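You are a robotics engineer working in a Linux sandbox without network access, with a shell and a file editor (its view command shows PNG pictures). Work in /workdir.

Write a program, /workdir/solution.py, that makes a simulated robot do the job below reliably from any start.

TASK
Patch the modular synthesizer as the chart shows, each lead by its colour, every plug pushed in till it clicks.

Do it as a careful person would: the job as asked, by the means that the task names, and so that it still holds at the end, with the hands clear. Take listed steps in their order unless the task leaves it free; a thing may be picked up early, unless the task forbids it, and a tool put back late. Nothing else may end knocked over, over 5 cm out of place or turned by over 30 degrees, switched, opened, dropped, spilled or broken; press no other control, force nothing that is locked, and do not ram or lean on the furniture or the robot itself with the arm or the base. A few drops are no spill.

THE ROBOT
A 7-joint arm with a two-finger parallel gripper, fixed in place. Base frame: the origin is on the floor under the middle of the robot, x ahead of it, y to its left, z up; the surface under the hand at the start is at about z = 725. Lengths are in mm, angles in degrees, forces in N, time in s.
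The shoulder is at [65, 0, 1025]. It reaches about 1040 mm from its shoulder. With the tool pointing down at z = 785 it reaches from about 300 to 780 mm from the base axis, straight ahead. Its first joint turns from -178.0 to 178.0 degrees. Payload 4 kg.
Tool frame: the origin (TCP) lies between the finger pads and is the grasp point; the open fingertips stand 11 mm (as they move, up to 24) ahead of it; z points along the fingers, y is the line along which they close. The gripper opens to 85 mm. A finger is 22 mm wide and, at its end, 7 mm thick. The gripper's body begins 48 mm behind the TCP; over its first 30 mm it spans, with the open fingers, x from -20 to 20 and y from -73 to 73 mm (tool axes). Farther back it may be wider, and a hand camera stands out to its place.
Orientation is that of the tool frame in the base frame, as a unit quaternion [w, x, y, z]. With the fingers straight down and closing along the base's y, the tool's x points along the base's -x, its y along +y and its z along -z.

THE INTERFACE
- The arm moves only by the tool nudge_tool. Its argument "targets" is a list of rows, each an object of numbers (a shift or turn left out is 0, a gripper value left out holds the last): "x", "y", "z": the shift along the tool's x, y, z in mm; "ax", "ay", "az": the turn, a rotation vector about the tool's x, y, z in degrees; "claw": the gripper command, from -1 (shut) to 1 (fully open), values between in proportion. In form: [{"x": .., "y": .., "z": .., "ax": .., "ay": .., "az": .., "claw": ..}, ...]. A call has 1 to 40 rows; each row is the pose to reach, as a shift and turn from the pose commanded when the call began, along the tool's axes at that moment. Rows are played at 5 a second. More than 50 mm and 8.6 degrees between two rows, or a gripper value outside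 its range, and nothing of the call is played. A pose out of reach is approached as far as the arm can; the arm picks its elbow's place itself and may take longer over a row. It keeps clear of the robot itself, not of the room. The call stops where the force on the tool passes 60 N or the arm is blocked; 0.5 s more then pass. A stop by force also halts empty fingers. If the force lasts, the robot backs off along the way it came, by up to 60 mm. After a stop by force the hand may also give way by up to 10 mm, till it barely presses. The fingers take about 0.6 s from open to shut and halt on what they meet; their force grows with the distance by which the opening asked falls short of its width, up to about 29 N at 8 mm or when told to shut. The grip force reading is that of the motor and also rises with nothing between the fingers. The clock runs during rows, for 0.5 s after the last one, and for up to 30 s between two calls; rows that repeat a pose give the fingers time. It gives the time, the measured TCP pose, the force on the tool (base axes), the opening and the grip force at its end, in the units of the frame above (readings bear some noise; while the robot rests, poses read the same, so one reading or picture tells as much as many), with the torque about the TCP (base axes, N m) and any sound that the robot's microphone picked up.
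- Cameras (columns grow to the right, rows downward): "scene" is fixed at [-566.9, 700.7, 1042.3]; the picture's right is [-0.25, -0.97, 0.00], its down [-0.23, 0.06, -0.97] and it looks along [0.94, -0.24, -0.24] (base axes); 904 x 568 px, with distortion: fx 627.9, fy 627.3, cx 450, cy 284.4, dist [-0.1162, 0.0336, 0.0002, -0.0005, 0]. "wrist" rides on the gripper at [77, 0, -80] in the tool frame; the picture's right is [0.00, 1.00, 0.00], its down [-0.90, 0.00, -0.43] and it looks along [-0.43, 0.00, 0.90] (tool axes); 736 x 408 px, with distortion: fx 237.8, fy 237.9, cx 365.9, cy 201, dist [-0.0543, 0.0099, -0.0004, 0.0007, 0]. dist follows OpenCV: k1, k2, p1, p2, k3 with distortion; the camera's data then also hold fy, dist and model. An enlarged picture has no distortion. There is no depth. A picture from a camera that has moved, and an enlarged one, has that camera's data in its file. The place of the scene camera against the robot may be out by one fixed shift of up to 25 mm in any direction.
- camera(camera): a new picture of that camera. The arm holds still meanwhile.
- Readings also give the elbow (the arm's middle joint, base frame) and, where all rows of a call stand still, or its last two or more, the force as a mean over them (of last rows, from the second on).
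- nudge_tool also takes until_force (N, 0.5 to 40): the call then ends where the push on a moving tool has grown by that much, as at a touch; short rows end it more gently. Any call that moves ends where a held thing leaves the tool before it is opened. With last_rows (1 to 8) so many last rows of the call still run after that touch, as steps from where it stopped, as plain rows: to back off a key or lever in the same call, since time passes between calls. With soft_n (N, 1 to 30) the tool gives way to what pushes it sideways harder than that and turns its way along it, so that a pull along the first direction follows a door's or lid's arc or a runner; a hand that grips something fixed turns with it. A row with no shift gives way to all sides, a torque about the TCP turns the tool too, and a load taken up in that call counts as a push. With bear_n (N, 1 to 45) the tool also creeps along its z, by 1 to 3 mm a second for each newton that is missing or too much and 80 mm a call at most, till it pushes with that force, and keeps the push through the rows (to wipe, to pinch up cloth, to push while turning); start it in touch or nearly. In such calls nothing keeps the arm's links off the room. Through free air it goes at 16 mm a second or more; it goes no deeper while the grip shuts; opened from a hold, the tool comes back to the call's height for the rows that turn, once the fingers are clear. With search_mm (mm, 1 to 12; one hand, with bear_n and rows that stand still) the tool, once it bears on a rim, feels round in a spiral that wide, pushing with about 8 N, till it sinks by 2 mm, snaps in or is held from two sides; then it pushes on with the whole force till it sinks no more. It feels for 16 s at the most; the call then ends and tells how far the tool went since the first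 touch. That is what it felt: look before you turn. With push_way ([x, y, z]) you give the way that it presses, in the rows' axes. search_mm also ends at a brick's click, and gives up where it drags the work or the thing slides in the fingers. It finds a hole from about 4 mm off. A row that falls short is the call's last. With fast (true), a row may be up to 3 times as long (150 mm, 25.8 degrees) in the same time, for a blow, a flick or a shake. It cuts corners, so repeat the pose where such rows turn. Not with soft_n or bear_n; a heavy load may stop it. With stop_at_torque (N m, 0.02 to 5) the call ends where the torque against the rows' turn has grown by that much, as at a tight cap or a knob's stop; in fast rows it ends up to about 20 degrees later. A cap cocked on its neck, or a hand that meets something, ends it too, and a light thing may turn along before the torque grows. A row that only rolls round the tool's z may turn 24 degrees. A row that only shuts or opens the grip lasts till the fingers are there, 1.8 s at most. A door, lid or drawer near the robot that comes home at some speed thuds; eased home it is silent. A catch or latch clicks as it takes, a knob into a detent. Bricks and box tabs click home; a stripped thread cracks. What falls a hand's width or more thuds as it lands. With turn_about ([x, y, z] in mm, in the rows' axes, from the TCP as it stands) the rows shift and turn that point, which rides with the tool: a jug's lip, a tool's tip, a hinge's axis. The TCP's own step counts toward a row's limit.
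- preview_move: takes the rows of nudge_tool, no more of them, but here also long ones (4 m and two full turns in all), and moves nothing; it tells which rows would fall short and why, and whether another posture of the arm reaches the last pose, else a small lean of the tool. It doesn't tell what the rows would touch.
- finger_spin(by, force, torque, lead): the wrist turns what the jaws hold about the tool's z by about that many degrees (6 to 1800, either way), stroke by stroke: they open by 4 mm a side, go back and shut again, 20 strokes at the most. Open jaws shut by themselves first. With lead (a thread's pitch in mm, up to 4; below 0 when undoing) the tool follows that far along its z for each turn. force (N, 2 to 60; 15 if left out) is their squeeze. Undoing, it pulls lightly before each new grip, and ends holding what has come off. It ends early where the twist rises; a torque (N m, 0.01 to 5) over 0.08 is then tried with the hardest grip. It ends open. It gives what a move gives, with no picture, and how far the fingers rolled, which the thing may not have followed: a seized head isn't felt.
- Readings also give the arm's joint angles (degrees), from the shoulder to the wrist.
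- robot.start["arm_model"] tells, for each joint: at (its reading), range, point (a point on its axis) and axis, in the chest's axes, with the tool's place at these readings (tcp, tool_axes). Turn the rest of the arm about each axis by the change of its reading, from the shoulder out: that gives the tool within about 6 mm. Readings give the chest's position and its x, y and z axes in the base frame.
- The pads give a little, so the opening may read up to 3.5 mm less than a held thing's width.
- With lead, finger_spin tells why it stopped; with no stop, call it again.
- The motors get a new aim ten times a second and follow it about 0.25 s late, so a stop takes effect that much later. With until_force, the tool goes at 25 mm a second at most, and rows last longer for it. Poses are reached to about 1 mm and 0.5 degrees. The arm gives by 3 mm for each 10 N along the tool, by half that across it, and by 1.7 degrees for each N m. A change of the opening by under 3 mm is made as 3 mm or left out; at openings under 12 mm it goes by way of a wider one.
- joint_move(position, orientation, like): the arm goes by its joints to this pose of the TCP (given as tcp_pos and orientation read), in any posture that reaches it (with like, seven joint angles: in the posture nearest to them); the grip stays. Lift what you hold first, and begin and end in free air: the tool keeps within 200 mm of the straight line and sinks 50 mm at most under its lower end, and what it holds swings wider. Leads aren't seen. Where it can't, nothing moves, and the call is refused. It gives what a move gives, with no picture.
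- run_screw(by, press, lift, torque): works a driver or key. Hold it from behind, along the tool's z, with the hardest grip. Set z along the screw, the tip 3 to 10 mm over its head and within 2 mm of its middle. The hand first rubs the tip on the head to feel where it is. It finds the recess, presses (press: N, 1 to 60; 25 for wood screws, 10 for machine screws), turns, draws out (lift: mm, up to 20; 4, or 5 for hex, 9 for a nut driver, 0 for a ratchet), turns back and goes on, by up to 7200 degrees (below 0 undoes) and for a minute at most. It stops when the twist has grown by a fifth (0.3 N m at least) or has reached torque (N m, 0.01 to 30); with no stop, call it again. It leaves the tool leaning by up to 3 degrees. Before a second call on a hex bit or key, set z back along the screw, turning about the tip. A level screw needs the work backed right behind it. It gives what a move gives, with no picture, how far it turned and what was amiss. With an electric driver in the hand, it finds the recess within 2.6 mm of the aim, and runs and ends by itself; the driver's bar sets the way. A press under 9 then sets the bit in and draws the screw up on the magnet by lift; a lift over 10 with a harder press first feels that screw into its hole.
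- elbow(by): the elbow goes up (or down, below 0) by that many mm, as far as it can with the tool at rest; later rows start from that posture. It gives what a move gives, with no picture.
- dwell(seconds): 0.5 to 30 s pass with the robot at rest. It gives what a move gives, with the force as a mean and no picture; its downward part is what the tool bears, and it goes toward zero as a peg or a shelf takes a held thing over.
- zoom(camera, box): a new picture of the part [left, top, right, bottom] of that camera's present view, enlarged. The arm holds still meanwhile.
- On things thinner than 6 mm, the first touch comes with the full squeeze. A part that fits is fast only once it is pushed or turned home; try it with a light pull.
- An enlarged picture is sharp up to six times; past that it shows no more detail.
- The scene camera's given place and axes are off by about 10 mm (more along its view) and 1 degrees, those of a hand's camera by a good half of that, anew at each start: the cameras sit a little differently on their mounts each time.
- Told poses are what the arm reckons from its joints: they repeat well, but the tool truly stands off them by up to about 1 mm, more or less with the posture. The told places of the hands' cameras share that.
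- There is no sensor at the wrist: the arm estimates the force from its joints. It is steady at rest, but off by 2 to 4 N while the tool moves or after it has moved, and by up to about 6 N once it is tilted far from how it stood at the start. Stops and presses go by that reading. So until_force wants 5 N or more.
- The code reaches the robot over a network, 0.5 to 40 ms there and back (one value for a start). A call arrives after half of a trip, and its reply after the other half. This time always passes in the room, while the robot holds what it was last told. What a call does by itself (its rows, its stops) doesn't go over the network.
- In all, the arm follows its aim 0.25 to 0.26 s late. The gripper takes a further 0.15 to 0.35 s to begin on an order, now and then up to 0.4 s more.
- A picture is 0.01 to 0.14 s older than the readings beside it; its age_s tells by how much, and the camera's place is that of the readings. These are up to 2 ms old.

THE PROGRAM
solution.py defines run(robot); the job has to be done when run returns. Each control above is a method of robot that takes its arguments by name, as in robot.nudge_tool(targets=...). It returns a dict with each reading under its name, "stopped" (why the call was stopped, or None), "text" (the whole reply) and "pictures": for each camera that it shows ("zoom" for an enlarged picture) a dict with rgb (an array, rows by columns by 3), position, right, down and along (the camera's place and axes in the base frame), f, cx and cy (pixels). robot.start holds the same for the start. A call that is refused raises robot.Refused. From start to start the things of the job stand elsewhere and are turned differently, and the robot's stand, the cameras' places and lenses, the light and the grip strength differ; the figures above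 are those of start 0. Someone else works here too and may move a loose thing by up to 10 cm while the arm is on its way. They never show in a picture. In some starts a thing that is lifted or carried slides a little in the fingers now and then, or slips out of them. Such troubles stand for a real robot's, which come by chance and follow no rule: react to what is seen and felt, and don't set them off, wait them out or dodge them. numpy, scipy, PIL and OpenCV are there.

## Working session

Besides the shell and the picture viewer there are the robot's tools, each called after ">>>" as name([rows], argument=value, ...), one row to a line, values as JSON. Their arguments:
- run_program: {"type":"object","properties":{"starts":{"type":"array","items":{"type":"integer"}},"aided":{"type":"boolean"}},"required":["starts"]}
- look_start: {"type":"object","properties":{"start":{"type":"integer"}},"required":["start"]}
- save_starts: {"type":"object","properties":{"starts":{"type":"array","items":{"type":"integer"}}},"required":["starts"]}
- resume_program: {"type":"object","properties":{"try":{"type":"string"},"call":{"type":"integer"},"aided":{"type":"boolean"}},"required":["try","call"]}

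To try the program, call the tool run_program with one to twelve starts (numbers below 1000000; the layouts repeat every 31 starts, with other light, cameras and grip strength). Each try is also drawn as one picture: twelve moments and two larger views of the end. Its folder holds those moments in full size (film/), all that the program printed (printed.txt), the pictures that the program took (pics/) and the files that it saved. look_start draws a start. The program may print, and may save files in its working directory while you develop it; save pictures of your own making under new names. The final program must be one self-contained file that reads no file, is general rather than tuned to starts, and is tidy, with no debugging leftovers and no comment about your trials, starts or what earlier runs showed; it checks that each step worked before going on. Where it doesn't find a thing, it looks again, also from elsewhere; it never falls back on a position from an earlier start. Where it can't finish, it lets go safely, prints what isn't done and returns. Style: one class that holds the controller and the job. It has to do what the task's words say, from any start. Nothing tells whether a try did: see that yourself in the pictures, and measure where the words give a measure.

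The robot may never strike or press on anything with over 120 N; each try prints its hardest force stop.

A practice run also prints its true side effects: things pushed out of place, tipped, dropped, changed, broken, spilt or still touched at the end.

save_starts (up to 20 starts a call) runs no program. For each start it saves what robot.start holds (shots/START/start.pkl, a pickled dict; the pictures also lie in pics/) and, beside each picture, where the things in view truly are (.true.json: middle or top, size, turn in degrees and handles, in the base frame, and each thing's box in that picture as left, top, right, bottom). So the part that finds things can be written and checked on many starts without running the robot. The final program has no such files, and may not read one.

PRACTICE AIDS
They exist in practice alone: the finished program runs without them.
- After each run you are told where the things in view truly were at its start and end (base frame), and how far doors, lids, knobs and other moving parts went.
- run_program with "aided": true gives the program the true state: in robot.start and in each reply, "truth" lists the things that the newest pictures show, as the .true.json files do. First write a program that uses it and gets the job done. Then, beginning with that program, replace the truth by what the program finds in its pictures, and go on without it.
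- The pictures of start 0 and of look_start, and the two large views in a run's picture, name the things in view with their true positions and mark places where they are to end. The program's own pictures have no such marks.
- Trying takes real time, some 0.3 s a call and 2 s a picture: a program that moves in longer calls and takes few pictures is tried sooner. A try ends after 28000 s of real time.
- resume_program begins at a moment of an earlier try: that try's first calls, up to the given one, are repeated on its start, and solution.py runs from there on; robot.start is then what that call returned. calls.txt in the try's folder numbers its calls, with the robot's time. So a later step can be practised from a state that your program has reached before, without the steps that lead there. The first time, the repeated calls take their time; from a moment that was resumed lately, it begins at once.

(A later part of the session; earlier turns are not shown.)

```bash
cd /workdir; sed -n 1330,1841p core.py
```

```text
        q, reach = self.posture(p, r, near)
        cost += reach + np.where(self.room(p, r, OPEN) > 0, 0, np.inf)
        return [(cost[k], p[k], r[k], q[k]) for k in np.argsort(cost)[np.r_[:32:4, 32:300:30]] if np.isfinite(cost[k])]

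    def way_to_table(self, colour, held, start, near):
        """A path to just over a place where the held plug can be laid down, and the pose that lays it there."""
        for cost, p, r, q in self.resting_places(colour, held, start, near):
            path = self.route(start, near, (p + 35 * UP - 25 * r @ held[1], r), q, HOLDING)
            if self.can_follow(near, start, path and path + [(p, r)]) is not None:
                self.note('   to table', cost, self.table_place(p), r @ held[1] @ level_axes(self.yaw))
                return path, (p, r)
        return None

    # ---- Taking a plug

    def holds(self):
        """Whether the fingers are shut on a plug's barrel."""
        return 9 < self.reading['opening'] < 13.5

    def go_over(self, colour, plans):
        """Goes to the hovering pose of the cheapest plan that the arm can carry out; gives its grasp, or None."""
        for cost, grasp, seating in sorted(plans, key=lambda plan: plan[0]):
            there = self.route(self.aim, self.joints(), (grasp['hover'], grasp['r']), grasp['q'], OPEN)
            q = self.can_follow(self.joints(), self.aim, there and there + [(grasp['p'], grasp['r'])])
            if q is not None and self.goes_on(colour, grasp, seating, q) and self.travel(there):
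                self.raise_elbow()
                self.note('plan', cost, grasp['angle'], grasp['q'], seating and (seating['jack'], seating['lean'], seating['twist']))
                if self.in_reach([(grasp['p'], grasp['r'])]):
                    return grasp
        return None

    def nearest_grasp(self, plug, angle):
        """The grasp of the plug, at about this angle, that is most like the way the hand stands; or None."""
        def swing(grasp):
            return np.degrees(norm(rotvec(self.aim[1].T @ grasp['r'])))

        angles = [a for a in {*STEEPNESS, *FROM_ABOVE} if abs(a - angle) <= 15]
        return min((g for g in self.grasps(plug, angles) if swing(g) < 35), default=None,
                   key=lambda g: g['cost'] + swing(g) + abs(g['angle'] - angle))

    def descend(self, grasp):
        """Brings the open fingers down to a grasp, feeling for what is in the way; tells whether they got there."""
        back = unit(grasp['hover'] - grasp['p'])
        near = grasp['p'] + back * np.clip((self.aim[0] - grasp['p']) @ back, 20, 38)
        arrived = self.move((near, grasp['r']), step=18) and self.move((grasp['p'], grasp['r']), step=5, settle=1, until_force=12)
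        self.note('at grasp', (self.pose()[0] - grasp['p']) @ level_axes(self.yaw), self.force())
        return arrived or norm(self.pose()[0] - grasp['p']) < 3.5

    def skim(self, grasp):
        """Goes to a grasp near by, the fingers astride the lead and just clear of what it lies on."""
        p, r = (np.array(part) for part in zip(*self.rows(self.aim, [(grasp['p'], grasp['r'])], 12, 6)))
        p[:, 2] += np.clip(2 - self.room(p, r, OPEN), 0, 12)
        path = list(zip(p, r)) + [(grasp['p'], grasp['r'])]
        if self.room(p, r, OPEN).min() > -1 and self.can_follow(self.joints(), self.aim, path) is not None and self.in_reach(path):
            self.move(*path, settle=1, until_force=16)
        self.note('skimmed', grasp['angle'], (self.pose()[0] - grasp['p']) @ level_axes(self.yaw), self.force())
        return self.off((grasp['p'], grasp['r'])) < 9

    def straddle(self, plug, grasp):
        """Brings the open fingers astride a plug: straight down or, if something lies beside it, along its lead."""
        for along in (0, -30, 30):
            offset = along * unit(plug['way'] * [1, 1, 0])
            aside = dict(grasp, p=grasp['p'] + offset, hover=grasp['hover'] + offset)
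            if along and (self.room(aside['p'][None], grasp['r'][None], OPEN)[0] < -1.2
                          or not self.in_reach([(aside['p'], grasp['r'])])):
                continue
            if self.descend(aside):
                return not along or self.skim(grasp)
            self.shift(22 * unit(grasp['hover'] - grasp['p']), step=12)
        return False

    def lift(self, plug, grasp):
        """Shuts the fingers that stand astride a plug, and lifts it. Gives the hold, or None."""
        for _ in range(2):
            if not self.has_moved(plug):
                break
            grasp = self.nearest_grasp(plug, grasp['angle'])
            if grasp is None or not self.skim(grasp):
                return None
        p, r = self.pose()
        self.fingers(0)
        self.note('shut', self.reading['opening'], self.reading['finger_force'])
        held = r.T @ (plug['middle'] - p) * [1, 0, 1], unit(r.T @ plug['way'] * [1, 0, 1]), 0.
        if not 1.5 < self.reading['opening'] < 13.5:
            return None
        self.shift(50 * UP, step=18, settle=1)
        return self.look_at_held(plug['colour'], held)[0] if self.holds() else held

    def take(self, plug, jacks):
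        """Takes a loose plug by its barrel or, if there is no way to, by its cable. Gives the hold, or None."""
        colour = plug['colour']
        for _ in range(3):
            plans = self.direct_plans(plug, jacks) + self.indirect_plans(plug)
            grasp = self.go_over(colour, [plan for plan in plans if plan[0] + 50 * self.covered(plug) < 240])
            if grasp is None:
                break
            self.tried.append((plug['middle'], grasp['r']))
            if not self.look_again(plug):
                return None
            grasp = self.nearest_grasp(plug, grasp['angle'])
            if grasp:
                return self.lift(plug, grasp) if self.straddle(plug, grasp) else None
        self.tried = self.tried[-1:]
        return self.take_cable(colour, plug['middle'] - 23 * plug['way'], -plug['way'], plug)

    def take_cable(self, colour, start, way, plug=None):
        """Pinches the cable that leaves start along way: near its loose plug, or, if that is unseen, far along it.

        Gives a hold for where the loose plug seems to be, or None.
        """
        middle = start + 40 * way if plug else self.on_table([self.table_place(start)[0], -70, 50])
        views = []

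        def unlike_before(towards, r):
            return (sum(3 * np.maximum(30 - between(towards, view['eye'] - middle), 0) for view in views)
                    + 40 * np.maximum(-r[..., 0] @ way, 0))

        for _ in range(3):
            if self.look_at(middle, 270, unlike_before, above=20.):
                views.append(self.close_up(middle, 240) if plug else self.picture())
        if len(views) < 2:
            return None
        points, clear = self.trace_cable(views, colour, start, way, 150 if plug else 340)
        self.note('CABLE', clear, self.table_place(points[::3]))
        [self.show('cable_%d' % i, v, dots=points) for i, v in enumerate(views)]  #dev
        others, plans = [c for c in self.patch if c != colour], []
        for k in range(1 if plug else 12, len(points) - 1, 2):
            if clear[k - 1:k + 2].mean() < 0.25 or clear[:k + 1].mean() < 0.2:
                continue
            along = unit(points[k - 1] - points[k + 1]) * (1 if plug else -1)
            end = plug['middle'] if plug else points[k] + 60 * along
            piece = dict(middle=points[k] + 3 * along - UP * np.clip(self.support(points[k]) - 5, 0, 5), way=along)
            beside = sheet(points[k], along, unit(np.cross(along, UP)), np.arange(-11., 12), np.arange(-16., 17))
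            crowded = min(self.clutter(view, beside, others).mean() for view in views)
            for grasp in self.grasps(piece, (65, 90, 115, -90))[:3]:
                chord = grasp['r'].T @ (end - points[k]) * [1, 0, 1]
                grasp['held'] = grasp['r'].T @ (end - grasp['p']), unit(chord), 0.
                plans.append((grasp['cost'] + (3 if plug else -3) * k + 300 * crowded + 30 * (grasp['angle'] < 0)
                              + self.tried_before(piece, grasp), grasp, None))
        grasp = self.go_over(colour, sorted(plans, key=lambda plan: plan[0])[:10])
        if grasp is None:
            return None
        self.tried.append((grasp['p'] + 19 * grasp['r'][:, 2], grasp['r']))
        if not self.descend(grasp) or not 1.5 < self.fingers(0) < 13.5:
            self.note('pinch failed', self.reading['opening'])
            return None
        self.note('pinched', self.reading['opening'])
        self.shift(50 * UP, step=18, settle=1)
        return grasp['held']

    def lay_down(self, colour, held):
        """Lays the held plug on the table or, if there is no way to, on what is below; tells whether it is on the table."""
        self.raise_elbow()
        way = self.way_to_table(colour, held, self.aim, self.joints())
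        there = way is not None and self.travel(way[0], 25, 7)
        if there:
            self.raise_elbow()
            self.move((way[1][0] + 12 * UP, way[1][1]), way[1], step=5, settle=1, until_force=11)
            there = self.off(way[1]) < 12
        else:
            p, r = self.aim[0] - np.arange(0, 300, 4.)[:, None] * UP, self.aim[1]
            free = np.cumprod(self.room(p, np.tile(r, (len(p), 1, 1)), OPEN) > 2).sum()
            self.move((p[max(free - 1, 0)], r), step=5, until_force=11)
        self.note('laid', there, self.table_place(self.pose()[0] + self.pose()[1] @ held[0]), self.force())
        self.loose[colour] = [(1., self.pose()[0] + self.pose()[1] @ held[0])]
        return there

    def regrip(self, colour, jacks, held):
        """Lays the held plug down and takes it again from behind; the fingers stay round it. Gives the hold, or None."""
        by_barrel = self.holds()
        if not self.lay_down(colour, held):
            return None
        self.fingers(CAGE if by_barrel else OPEN)
        p, r = self.pose()
        middle = p + r @ held[0]
        if by_barrel:
            plug = dict(colour=colour, middle=middle + UP * (6 - self.table_place(middle)[2]),
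                        way=unit(np.cross(r[:, 1], UP)) * np.sign(np.cross(r[:, 1], UP) @ r @ held[1]))
        else:
            plug = self.examine(colour, middle, 45.)
        self.note('REGRIP', plug and (plug.get('match'), self.table_place(plug['middle']), plug['way'] @ level_axes(self.yaw)))
        if not plug:
            return None
        for _, grasp, seating in self.direct_plans(plug, jacks, r[:, 1]) + self.indirect_plans(plug, r[:, 1]):
            q = self.can_follow(self.joints(), self.aim, [(grasp['p'], grasp['r'])])
            if q is not None and self.goes_on(colour, grasp, seating, q) and self.in_reach([(grasp['p'], grasp['r'])]):
                self.tried.append((plug['middle'], grasp['r']))
                return self.lift(plug, grasp) if self.skim(grasp) else None
        return None

    def fit_held(self, view, colour, middle, way, y):
        """Where a picture shows the plug that was last at this place between the pads, which close along y.

        Gives its middle, its way, and how well it shows. If it shows well nowhere, it is left where it was.
        """
        across = unit(np.cross(y, way))
        tinted = None if colour == 'white' else colour

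        def merit(fit):
            return fit[2] + self.plug_match(view, tinted, fit[0][None], fit[1][None], 0.8)[0]

        best = kept = self.trace_plug(view, middle, way, [0.3 * way, 0.2 * across, 0.4 * y], [0.008 * across, 0.01 * y])
        highest = merit(kept) + 0.12
        near = np.arange(-9, 12.1, 0.75), np.arange(-36, 55, 3), [0], [-0.6, 0, 0.6]
        wide = np.arange(-20, 12.1, 1.), np.arange(-40, 81, 4), np.array([-18, -13, -8, -4, 0, 4, 8, 13, 18]), [0]
        for ranges, gap, skewing in ((near, 0.8, 0.02), (wide, 1., 0.05)):
            slide, tilt, skew, side = (a.reshape(-1, 1) for a in np.meshgrid(*ranges))
            ways = unit(np.cos(np.radians(tilt)) * way + np.sin(np.radians(tilt)) * across + np.radians(skew) * y)
            middles = middle - 6 * way + (6 + slide) * ways + side * y
            score = self.plug_match(view, tinted, middles, ways, gap)
            score -= 0.04 * np.sqrt(np.abs(slide) / 3 + np.abs(tilt) / 8.6)[:, 0]
            for _ in range(3):
                k = score.argmax()
                aside = unit(np.cross(y, ways[k]))
                fit = self.trace_plug(view, middles[k], ways[k], [2 * ways[k], 1.2 * aside, 0.6 * y], [0.08 * aside, skewing * y])
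                if merit(fit) - 0.002 * between(fit[1], way) > highest:
                    best, highest = fit, merit(fit) - 0.002 * between(fit[1], way)
                score[norm(middles + TIP * ways - middles[k] - TIP * ways[k]) < 3] = -np.inf
            if best[2] > 0.6:
                break
        return best if best[2] > 0.5 else kept

    def look_at_held(self, colour, held):
        """The hold as a picture shows it (the plug's middle and way, and how well it shows), and the picture."""
        p, r = self.pose()
        view = self.close_up(p + r @ (held[0] + 3 * held[1]), 58)
        middle, way, match = self.fit_held(view, colour, p + r @ held[0], r @ held[1], r[:, 1])
        now = r.T @ (middle - p), r.T @ way, match
        self.note('held', match, 'tip', now[0] + TIP * now[1], 'angle', np.degrees(np.arctan2(now[1][0], now[1][2])), np.degrees(now[1][1]), 'was', held[0] + TIP * held[1], np.degrees(np.arctan2(held[1][0], held[1][2])))
        self.show('held_' + colour, view, [(match, middle, way)])
        return now, view

    # ---- Plugging in

    def fit_for_jack(self, held):
        """Whether the plug stands far enough and straight enough out of the fingers to be plugged in."""
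        middle, way = held[:2]
        return self.holds() and between(way, UP) < 52 and way[0] > 0 and abs(way[1]) < 0.17 and middle[2] + TIP * way[2] > 37

    def tip_place(self, held, jack):
        """Where the held plug's tip is, from the jack, in the panel's axes."""
        p, r = self.pose()
        return (p + r @ (held[0] + TIP * held[1]) - self.on_panel(JACKS[jack])) @ panel_axes(self.yaw)

    def line_up(self, held, target, **options):
        """Stands the held plug square to the panel with its tip at target."""
        n = self.normal()
        p, r = self.holding(held, target + TIP * n, frame(-n, np.cross(self.aim[1][:, 1], -n)))
        return self.move((p, r), **options)

    def hole_in(self, view, jack):
        """Where a picture shows the jack, on the panel, or None."""
        rings = self.find_rings(view, 3.5, [jack], 0.55)
        return self.onto_panel(view, rays(view, rings[jack])[0]) if rings else None

    def onto_panel(self, view, ray):
        return view['eye'] + ray * ((self.origin - view['eye']) @ self.normal()) / (ray @ self.normal())

    def enter(self, colour, jack, held):
        """Sets the held plug's pin into the jack. Tells whether it went in, and gives the hold."""
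        n, hole = self.normal(), self.on_panel(JACKS[jack])
        aim = np.zeros(3)
        self.line_up(held, hole + 50 * n, step=18)
        self.line_up(held, hole + 12 * n, step=5, settle=1, until_force=12)
        for count, (lengthwise, sideways) in enumerate(((1.5, 0), (-3, 0), (1.5, 1.5), (0, -3), (0, 0))):
            if not self.holds():
                break
            held, view = self.look_at_held(colour, held)
            if not self.fit_for_jack(held) or (held[2] < 0.45 and count >= 2):
                break
            seen = self.hole_in(view, jack)
            if seen is not None and not aim.any():
                aim = 0.7 * (seen - hole)
            if norm((self.tip_place(held, jack) - aim @ panel_axes(self.yaw))[:2]) > 0.7:
                self.line_up(held, hole + aim + 8 * n, step=4, settle=1)
            self.note('above', self.tip_place(held, jack), seen is not None, aim @ panel_axes(self.yaw), self.force() @ panel_axes(self.yaw))
            self.line_up(held, hole + aim - 9 * n, step=2.5, settle=1, until_force=8)
            self.note('touch', self.tip_place(held, jack), self.force() @ panel_axes(self.yaw), self.reading.get('heard'))
            if self.tip_place(held, jack)[2] < -3:
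                return True, held
            held, view = self.look_at_held(colour, held)
            seen = self.hole_in(view, jack)
            p, r = self.pose()
            tip = p + r @ (held[0] + TIP * held[1])
            if seen is not None and held[2] > 0.45 and abs((tip - hole) @ n) < 2.5:
                miss = self.onto_panel(view, tip - view['eye']) - seen
                aim = tip - n * ((tip - hole) @ n) - hole - miss
                self.note('missed by', miss @ panel_axes(self.yaw))
            else:
                aim = aim + lengthwise * np.cross(n, r[:, 1]) + sideways * r[:, 1]
            self.move((p + 10 * n, r), step=5, settle=1)
        return False, held

    def push(self, held, jack, most):
        """Pushes the plug on, with a slight twist to and fro, till it clicks, slides, or the force grows too large.

        Tells whether it clicked or stood firm against the push.
        """
        n, hole, hardest = self.normal(), self.on_panel(JACKS[jack]), 0
        along = self.aim[1][:, 2]
        onward = -n + 0.4 * (along - n * (along @ n))
        for shift in [-n * (self.tip_place(held, jack)[2] + DETENT) + 3.5 * onward] + [2.5 * onward] * 6:
            p, r = self.aim[0] + shift, self.aim[1]
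            twists = [turn(np.radians(angle) * n) for angle in (5, -5, 0)]
            self.move(*[(hole + twist @ (p - hole), twist @ r) for twist in twists], step=3, swing=5, settle=1)
            self.note('push', self.tip_place(held, jack), self.force() @ panel_axes(self.yaw), self.reading.get('heard'))
            hardest = max(hardest, self.force() @ n)
            if self.clicked or hardest > most or self.tip_place(held, jack)[2] < -SEATED - 1:
                break
        self.move(self.pose(), step=3)
        return self.clicked or hardest > 12

    def press_home(self, jack):
        """Grips a plug that stands in its jack afresh, by its barrel or behind that, and pushes till it clicks.

        Tells whether a plug does stand there.
        """
        for angle, behind, most in ((20, 0, 24), (8, 11, 32), (25, -2, 26), (8, 13, 38)):
            if self.clicked:
                break
            self.fingers(OPEN)
            middle, way = self.in_hand(30)
            swing = turn([0, np.radians(angle - 30), 0])
            held = [0, 0, 20] + swing @ (middle + behind * way - [0, 0, 20]), swing @ way
            if self.line_up(held, self.on_panel(JACKS[jack]) - DETENT * self.normal(), step=5, settle=1, until_force=16):
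                opening = self.fingers(0)
                self.note('regripped in jack', angle, behind, opening)
                if behind == 0 and opening < 9:
                    return False
                if 3.5 < opening < 13.5:
                    self.push(held, jack, most)
        return True

    def withdraw(self):
        """Opens the fingers and draws the hand back and up."""
        if abs(self.reading['opening'] - OPEN) > 3:
            self.fingers(OPEN)
        p, r = self.aim
        if self.table_place(p)[2] < 160:
            back = p + 30 * unit(0.3 * UP - r[:, 2])
            for way in (UP - r[:, 2], UP, UP + unit(self.shoulder - p), unit(self.shoulder - p)):
                path = [(back, r), (back + 80 * unit(way), r)]
                if self.room(path[1][0][None], r[None], OPEN)[0] > 5 and self.travel(path, 20):
                    return
            self.shift(40 * UP, step=20)

    def go_over_jack(self, jacks, held, avoid=()):
        """Carries the hand to over one of the jacks; gives the seating, or None. Leans near avoid are costly."""
        seatings = [(s['cost'] + 0.1 * norm(self.on_panel(JACKS[jack]) - self.aim[0])
                     + sum(40 * (between(s['r'][:, 1], other) < 35) for other in avoid), s)
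                    for jack in jacks for s in self.seatings(jack, held, self.aim[1], self.joints())[::2]]
        for cost, seating in sorted(seatings, key=lambda pair: pair[0])[:12]:
            onward, seat = self.way_to_jack(self.aim, self.joints(), seating), (seating['p'], seating['r'])
            if self.can_follow(self.joints(), self.aim, onward and onward + [seat]) is not None and self.travel(onward, 25, 7):
                self.raise_elbow()
                self.note('carry', seating['jack'], seating['lean'], seating['twist'], cost, self.joints())
                if self.in_reach([seat]):
                    return seating
        return None

    def insert(self, colour, jacks, held):
        """Carries the held plug to one of the jacks and pushes it home. Gives the hold if it still has it, or None."""
        missed = []
        while len(missed) < 2 and self.fit_for_jack(held) and held[2] > 0.42:
            seating = self.go_over_jack(jacks, held, missed)
            if seating is None:
                break
            jack, self.clicked = seating['jack'], False
            entered, held = self.enter(colour, jack, held)
            if entered and self.push(held, jack, 20):
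                if self.press_home(jack):
                    self.plugged[jack], self.tried, self.misses = colour, [], 0
                    self.unclicked |= set() if self.clicked else {jack}
                self.note('INSERTED' if self.clicked else 'UNCLICKED', colour, jack, jack in self.plugged, self.joints(), self.reading['t'])
                return None
            self.note('NOT ENTERED', self.reading['opening'])
            self.misses += 1
            self.shift(70 * self.normal(), step=18, settle=1)
            missed.append(seating['r'][:, 1])
            held = self.look_at_held(colour, held)[0]
        return held

    # ---- The job

    def pick_up(self, colour, jacks):
        """Finds a loose plug of the colour and takes it. Gives the hold, or None."""
        for plugs in self.find_plugs(colour):
            costs = [min([plan[0] for plan in self.direct_plans(plug, jacks)] + [170]) + 100 * self.covered(plug) for plug in plugs]
            self.note('costs', costs, [self.covered(plug) for plug in plugs])
            for k in np.argsort(costs):
                if plugs[k]['flat'] or self.confirm(plugs[k]):
                    return self.take(plugs[k], jacks)
        return None if self.tether is None else self.take_cable(colour, self.tether, self.normal())

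    def plug_in(self, colour):
        """Makes one attempt to put a loose plug of the colour into a jack that the chart gives it."""
        jacks = [jack for jack in self.patch[colour] if jack not in self.plugged]
        twin = [jack for jack in self.patch[colour] if jack in self.plugged]
        self.tether = self.on_panel(JACKS[twin[0]] + 35 * UP) if twin else None
        self.note('=====', colour, jacks, self.reading['t'])
        held = self.pick_up(colour, jacks)
        for regrips in range(4):
            held = held and self.insert(colour, jacks, held)
            if held is None or self.reading['opening'] < 1.5:
                break
            if regrips == 3 or self.misses >= 4:
                self.lay_down(colour, held)
                break
            held = self.regrip(colour, jacks, held)
        self.tether = None
        self.withdraw()
        self.show('scene', None)
        if self.misses >= 4:
            self.misses, known = 0, (self.origin, self.yaw, self.mount_error)
            if len(self.plugged) <= 2 and not self.find_synthesizer():
                self.origin, self.yaw, self.mount_error = known

    def seat_match(self, view, jack):
        """How well a picture shows the jack's plug as fully in, and as stopped at the catch."""
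        colour, n = self.plugged[jack], self.normal()
        places = np.array([(u, v, TIP - depth) for depth in (SEATED, DETENT) for u in (-.6, 0, .6) for v in (-.6, 0, .6)])
        middles, ways = self.on_panel(JACKS[jack] + places), np.tile(-n, (len(places), 1))
        edges, parts = self.edge_match(view, middles, ways, 0.8)
        match = edges[:, ~np.isin(parts, (METAL, POINT))].mean(1)
        if colour != 'white':
            match = 0.45 * match + 0.55 * self.colour_match(view, colour, middles, ways, 0.8)
        return match.reshape(2, -1).max(1)

    def inspect(self):
        """Looks at the panel from several sides; notes the plugs that have come out and those that aren't fully in."""
        matches, empty = {jack: [] for jack in self.plugged}, set()
        for towards in ((-.8, -.3, 1), (0, .1, 1), (.8, -.3, 1), (0, -1.3, 1)):
            self.look_at(self.origin, 270, lambda t, r: 2 * between(t, level_axes(self.yaw) @ towards), tilts=(0, 18, 34, 48))
            view = self.close_up(self.origin + 10 * UP, 185)
            self.show('inspect', view)
            empty |= set(self.find_rings(view, 3.5, self.plugged, 0.6))
            for jack in self.plugged:
                matches[jack].append(self.seat_match(view, jack))
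        for jack in matches: self.note('seat', jack, self.plugged[jack], np.array(matches[jack]).T, jack in empty)
        for jack, match in matches.items():
            seated, caught = np.sort(match, 0)[-2:].mean(0)
            if max(seated, caught) < 0.17 and jack in empty:
                del self.plugged[jack]
                self.unclicked.discard(jack)
            elif caught > max(seated, 0.17):
                self.unclicked.add(jack)
            elif jack in self.pushed_again:
                self.unclicked.discard(jack)

    def push_again(self, jack):
        """Goes back to a plug that stands in its jack short of the click, and presses it home."""
        colour, held, self.clicked = self.plugged.pop(jack), self.in_hand(25), False
        self.note('REPAIR', colour, jack)
        if self.go_over_jack([jack], held):
            self.line_up(held, self.on_panel(JACKS[jack] + 50 * UP), step=18)
            self.press_home(jack)
            self.withdraw()
            self.pushed_again.add(jack)
        self.plugged[jack] = colour
        if self.clicked:
            self.unclicked.discard(jack)

    def missing(self, colour):
        return [jack for jack in self.patch[colour] if jack not in self.plugged]

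    def in_time(self):
        return self.reading['t'] < TIME_LIMIT

    def turn_of(self, colour):
        """Leads that lie in front of the panel go first, before other leads hang over them."""
        places = [self.table_place(place) for _, place in self.loose.get(colour, [])[:2]]
        return min((abs(u) + 0.5 * v for u, v, _ in places), default=np.inf)

    def patch_all(self):
        """Plugs in what is missing and checks the panel, round after round, till a check finds nothing amiss."""
        for _ in range(8):
            for colour in sorted(self.patch, key=self.turn_of):
                self.tried = []
                for _ in range(7):
                    if self.missing(colour) and self.in_time():
                        self.plug_in(colour)
            self.popped = False
            self.inspect()
            doubtful = sorted(self.unclicked) if self.in_time() else []
            for jack in doubtful:
                self.push_again(jack)
            self.look_at(self.origin, 430, tilts=(0, 18))
            if not (self.in_time() and (doubtful or self.popped or any(map(self.missing, self.patch)))):
                break

    def run(self):
        self.fingers(OPEN)
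        if not self.find_synthesizer():
            print('Nothing is patched: the synthesizer was not found.')
        elif not self.read_chart():
            print('Nothing is patched: the chart could not be read.')
        else:
            for u in (240, -240):
                self.look_at(self.on_table([u, -30, 0]), 330)
                self.survey()
            self.patch_all()
            self.report()

    def report(self):
        faults = [f'the {colour} lead is not in the jack at column {jack[0] + 1}, row {jack[1] + 1}'
                  for colour in self.patch for jack in self.missing(colour)]
        faults += [f'the plug at column {column + 1}, row {row + 1} has not clicked' for column, row in self.unclicked]
        print('Not done: ' + '; '.join(faults) + '.' if faults else f'All {len(self.plugged)} plugs are in.')


def run(robot):
    Patcher(robot).run()
```

```bash
cd /workdir; cat devrun.py; cat ed.py; cat sum.sh; cat at.py; cat t12.py; cat exp.py | head -60; ls
```

```text
import sys, os, time, pickle, traceback
import numpy as np, cv2
import core
from core import *
core.TIME_LIMIT=1500.
def fmt(x):
    if isinstance(x,(float,np.floating)): return '%.2f'%x
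    if isinstance(x,np.ndarray):
        if x.ndim==0: return fmt(float(x))
        if x.ndim>1: return '['+' '.join(fmt(a) for a in x)+']'
        m=np.abs(x).max(initial=0); f='%.0f' if len(x)==7 else '%.2f' if m<=1.5 else '%.1f'
        return '['+' '.join(f%a for a in x)+']'
    if isinstance(x,(list,tuple)): return '('+' '.join(fmt(a) for a in x)+')'
    return str(x)
def overlay(c,view,plugs=(),marks=(),dots=()):
    im=view['rgb'][:,:,::-1].copy()
    for m in dots: cv2.circle(im,tuple(int(round(a)) for a in project(view,m)),2,(255,0,255),-1)
    for m,mid,way in plugs:
        pts,_,_=c.outline(mid[None],way[None],view['eye'])
        for x,y in project(view,pts[0]): cv2.circle(im,(int(x*8),int(y*8)),8,(255,0,255),-1,cv2.LINE_AA,3)
        x,y=project(view,mid); cv2.putText(im,'%.2f'%m,(int(x)+40,int(y)),0,.6,(255,255,0),2)
    for m in marks:
        x,y=project(view,m); cv2.circle(im,(int(x),int(y)),14,(255,0,255),1)
    return im
class Counter:
    def __init__(s,r): s.r=r; s.n=0; s.start=r.start; s.Refused=r.Refused; s.trace=open('trace.pkl','wb')
    def __getattr__(s,k):
        f=getattr(s.r,k)
        def g(**kw):
            s.n+=1; out=f(**kw)
            if k in('nudge_tool','elbow','joint_move','preview_move'):
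                pickle.dump((s.n,k,kw,{a:b for a,b in out.items() if a!='pictures'}),s.trace); s.trace.flush()
            return out
        return g
STATE=('origin','yaw','mount_error','chart','patch','plugged','loose','opening','aim','tried','unclicked','tether')
class Dev(Patcher):
    def __init__(s,robot):
        s.log=open('log.txt','w'); s.k=0; os.makedirs('d',exist_ok=True); s.t0=time.time()
        super().__init__(Counter(robot))
    def state(s): return {k:getattr(s,k) for k in STATE if hasattr(s,k)}
    def note(s,*w):
        print('%d'%s.robot.n,*[fmt(x) for x in w],file=s.log,flush=True)
        if w[0]=='=====': pickle.dump(s.state(),open('d/state%d.pkl'%s.robot.n,'wb'))
    def show(s,name,view,plugs=(),marks=(),dots=()):
        if view is None:
            sc=s.make_view(s.first['pictures']['scene'] if hasattr(s,'first') else s.robot.start['pictures']['scene'],False)
            x,y=project(sc,s.on_table([0,-40,80])); h=sc['f']*330/norm(s.origin-sc['eye'])
            box=[int(max(0,x-h)),int(max(0,y-h*.6)),int(min(904,x+h)),int(min(568,y+h*.6))]
            view=s.make_view(s.robot.zoom(camera='scene',box=box)['pictures']['zoom'],False)
        n='d/%04d_%s'%(s.robot.n,name)
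        cv2.imwrite(n+'.jpg',overlay(s,view,plugs,marks,dots))
        pickle.dump(dict(view={k:v for k,v in view.items() if k in('rgb','f','fy','cx','cy','dist','told','eye','axes','pose','opening')},plugs=list(plugs),pose=s.pose(),state=s.state()),open(n+'.pkl','wb'))
def run(robot):
    job=None
    if robot.start['t']>0:
        import json,exp
        job=json.load(open('/workdir/resume.json')); now=robot.start
        robot.start=first=pickle.load(open('/workdir/shots/%d/start.pkl'%(job['start']%31),'rb')) if 'first' not in job else pickle.load(open(job['first'],'rb'))
    else: pickle.dump(robot.start,open('start.pkl','wb'))
    c=Dev(robot)
    if job:
        d=pickle.load(open(job['state'],'rb'))
        for k,v in d.get('state',d).items(): setattr(c,k,v)
        c.first=first; c.reading=now; c.robot.n=job['call']
        if job.get('stopped'): c.aim=c.pose()
        if 'tcp_pos' not in now or job.get('dwell'): c.reading=robot.dwell(seconds=0.5)
    try: getattr(exp,job['f'])(c,*job.get('args',[])) if job else c.run()
    except Exception:
        traceback.print_exc(file=c.log); print(traceback.format_exc()[-600:])
    print('t %.0f real %.0f cpu %.0f calls %d'%(c.reading['t'],time.time()-c.t0,time.process_time(),c.robot.n)); c.log.close()
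class Fake:
    Refused=Exception
    def __init__(s,n=0): s.start=pickle.load(open('/workdir/shots/%d/start.pkl'%n,'rb'))
def offline(f=None,n=0,verbose=True):
    c=Patcher(Fake(n))
    if verbose: c.note=lambda *w: print(*[fmt(x) for x in w])
    if f is None: return c
    d=pickle.load(open(f,'rb'))
    for k,v in d.get('state',d).items(): setattr(c,k,v)
    return c,d
s=open('/workdir/core.py').read()
def rep(a,b,n=1):
    global s
    assert s.count(a)>=1,a
    assert n==0 or s.count(a)==n,(s.count(a),a)
    s=s.replace(a,b)
def between(a,b,new):
    global s
    i=s.index(a); j=s.index(b,i) if b else len(s)
    s=s[:i]+new+s[j:]
def save(): open('/workdir/core.py','w').write(s)
#!/bin/bash
# one line per attempt
python - "$@" <<'P'
import sys,re
for run in sys.argv[1:]:
    out=[];print('##',run)
    for l in open(f'/workdir/runs/{run}/log.txt'):
        w=l.split()
        if len(w)<2: continue
        k=w[1]
        if k=='=====': out.append(f"{w[0]} {w[2][:3]}{'2' if l.count('(')==2 else '1'} t{float(w[-1]):.0f}:"); continue
        if not out: continue
        t={'in':lambda:'s%d'%len(re.findall('True|False',l)),'confirm':lambda:'c','plan':lambda:'P'+w[3],'moved':lambda:'mv','shut':lambda:'sh%.0f'%float(w[2]),'CABLE':lambda:'CAB','pinched':lambda:'pin','pinch':lambda:'nopin',
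           'REGRIP':lambda:'RG'+('-' if w[2] in('None','False') else ''),'skimmed':lambda:'sk'+w[2],'carry':lambda:'>'+w[2][1]+w[3][0],'touch':lambda:'t','push':lambda:'p','regripped':lambda:'R','INSERTED':lambda:'OK','UNCLICKED':lambda:'UNCLICKED','NOT':lambda:'NOENT','UNWIND':lambda:'UNW',
           'HEARD':lambda:'' if 'snap' in l else '!'+'_'.join(w[2:5]),'move':lambda:'' if 'as much as' in l else 'STOP','preview':lambda:'x','rehearsal':lambda:'y','REPAIR':lambda:'REPAIR','laid':lambda:'' if w[2]=='True' else 'laid-'}.get(k)
        if t and t(): out[-1]+=' '+t()
    for o in out: print(re.sub(r'( \S+)(?:\1(?= |$))+',lambda m:m.group(1)+'*%d'%(len(m.group(0))//len(m.group(1))),o)[:210])
P
import pickle,glob,re,sys
from devrun import *
def trace(run):
    f=open(f'runs/{run}/trace.pkl','rb'); out=[]
    while 1:
        try: out.append(pickle.load(f))
        except EOFError: return out
def at(run,n,verbose=False):
    c=Patcher(type('F',(),dict(start=pickle.load(open(f'runs/{run}/start.pkl','rb')),Refused=Exception)))
    fs=sorted(glob.glob(f'runs/{run}/d/state*.pkl'),key=lambda f:int(f.split('state')[1][:-4]))
    st=[f for f in fs if int(f.split('state')[1][:-4])<=n] or fs[:1]
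    for k,v in pickle.load(open(st[-1],'rb')).items(): setattr(c,k,v)
    c.reading=[o for m,k,kw,o in trace(run) if m<=n and 'joint angles' in o][-1]; c.aim=c.pose()
    ov=[f for f in sorted(glob.glob(f'runs/{run}/d/*survey*.pkl')) if int(f.split('/')[-1][:4])<=n]
    if ov: c.overview=pickle.load(open(ov[-1],'rb'))['view']
    c.colour=[l.split()[2] for l in open(f'runs/{run}/log.txt') if ' ===== ' in l and int(l.split()[0])<=n][-1:]
    c.colour=c.colour and c.colour[0]
    if verbose: c.note=lambda *w: print(*[fmt(x) for x in w])
    return c
def line(run,n,key):
    l=[l for l in open(f'runs/{run}/log.txt') if l.split()[:2]==[str(n),key]][0]
    return [np.array([float(x) for x in g.split()]) for g in re.findall(r'\[([^\]]*)\]',l)]
from at import *
import json
def load(c,f):
    j=json.load(open(f[:-4]+'.json')); j['rgb']=cv2.imread(f)[:,:,::-1].copy(); return c.make_view(j)
def flat(c,view,m=0,s=1.):
    u,v,_=panel_axes(c.yaw).T
    return sample(view['rgb'],view,sheet(c.origin,u,v,np.arange(-170.-m,171+m,s),np.arange(-75.-m,125+m,s)))
if __name__=='__main__':
    c=at('016_start6',40)
    fs=sorted(glob.glob('runs/016_start6/pics/*zoom.png'))[:5]
    ims=[flat(c,load(c,f),0,.4)[::-1,:,::-1].copy() for f in fs]
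    ims.append(np.median(ims,0).astype(np.uint8))
    for im in ims:
        for v in (-60,-50,100): cv2.line(im,(0,int((124.6-v)/.4)),(60,int((124.6-v)/.4)),(255,0,255),1)
    cv2.imwrite('m.jpg',np.vstack([np.hstack(ims[i:i+2]) for i in (0,2,4)]))
from devrun import *
def state(c,k):
    p,r=c.pose(); T=np.array(c.reading['ft_torque'])
    c.note(k,c.table_place(p),'F',c.force()@r,'T',T@r,c.reading.get('heard'),str(c.reading['stopped'])[:40],c.reading['t'])
def look(c):
    c.show('scene',None); c.show('wide',c.picture())
def pull(c,way,length,f=8):
    p,r=c.aim
    ok=c.move((p+way*length,r),step=8,settle=1,until_force=f); state(c,'pulled %s'%ok); return ok
def probe(c,way):
    p,r=c.aim
    c.move((p-12*way,r),step=8,settle=2); state(c,' slack'); F0,T0=c.force(),np.array(c.reading['ft_torque'])
    for k in range(0,6):
        c.move((p+3*k*way,r),step=8,settle=2); state(c,' probe %d'%k)
        if norm(c.force()-F0)>7: break
    F,T=(c.force()-F0)@r,(np.array(c.reading['ft_torque'])-T0)@r*1000
    r0=np.cross(F,T)/(F@F); hook=r0+F*(-70-r0[2])/F[2]
    c.note('hook',F,T,r0,hook); look(c)
    c.move((p-12*way,r),step=8,settle=1)
    return unit(F),hook
def hook(c,kind):
    state(c,'start'); look(c)
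    p,r=c.aim
    way=unit(UP-r[:,2]) if kind=='old' else -r[:,2]
    c.move((p+30*unit(0.3*UP-r[:,2]),r),step=8,until_force=8)
    for i in range(5):
        if pull(c,way,(250-c.table_place(c.aim[0])[2])/way[2]): break
        f,h=probe(c,way)
        p,r=c.aim
        out=unit(h*[1,1,0]); h=60*out+[0,0,-70]
        T=turn(r@unit(np.cross(out,f))*np.radians(25)); pivot=p+r@h
        goal=pivot+T@(p-pivot),T@r
        c.note('tilt',c.room(goal[0][None],goal[1][None],22),c.can_follow(c.joints(),c.aim,[goal]))
        c.move(goal,step=8,swing=6,settle=1,until_force=8); state(c,'tilted')
        way=unit(UP-r@f)
    look(c)
def side(c,order):
    state(c,'start')
    p,r=c.aim
    c.move((p+30*unit(0.3*UP-r[:,2]),r),step=8,until_force=8); home=c.aim
    for k in order:
        way={'z':-r[:,2],'+y':unit(r[:,1]*[1,1,0])+.55*UP,'-y':-unit(r[:,1]*[1,1,0])+.55*UP}[k]; way=unit(way)
        c.note(k,way@level_axes(c.yaw),c.can_follow(c.joints(),c.aim,[(home[0]+230*way,r)]))
        ok=pull(c,way,230); c.show('wide',c.picture())
        if ok and pull(c,UP,max(5,270-c.table_place(c.aim[0])[2])): break
        c.move(home,step=8,until_force=8); state(c,'home')
    look(c)
__pycache__
at.py
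ba0.py
core.py
core_old.py
core_v1.py
core_v2.py
core_v3.py
dev.py
devrun.py
e5.py
e6.py
ed.py
ed1.py
empty.pkl
ev.py
exp.py
f0.py
lg.sh
m.jpg
mont.py
pic.sh
pics
previews.pkl
resume.json
runs
shots
solution.py
start0
sum.sh
t.py
t10.py
t11.py
t12.py
t2.py
t3.py
t4.py
t5.py
t6.py
t7.py
t8.py
t9.py
te.py
tf.py
th.py
th2.py
th3.py
tr.py
tw.py
v
```

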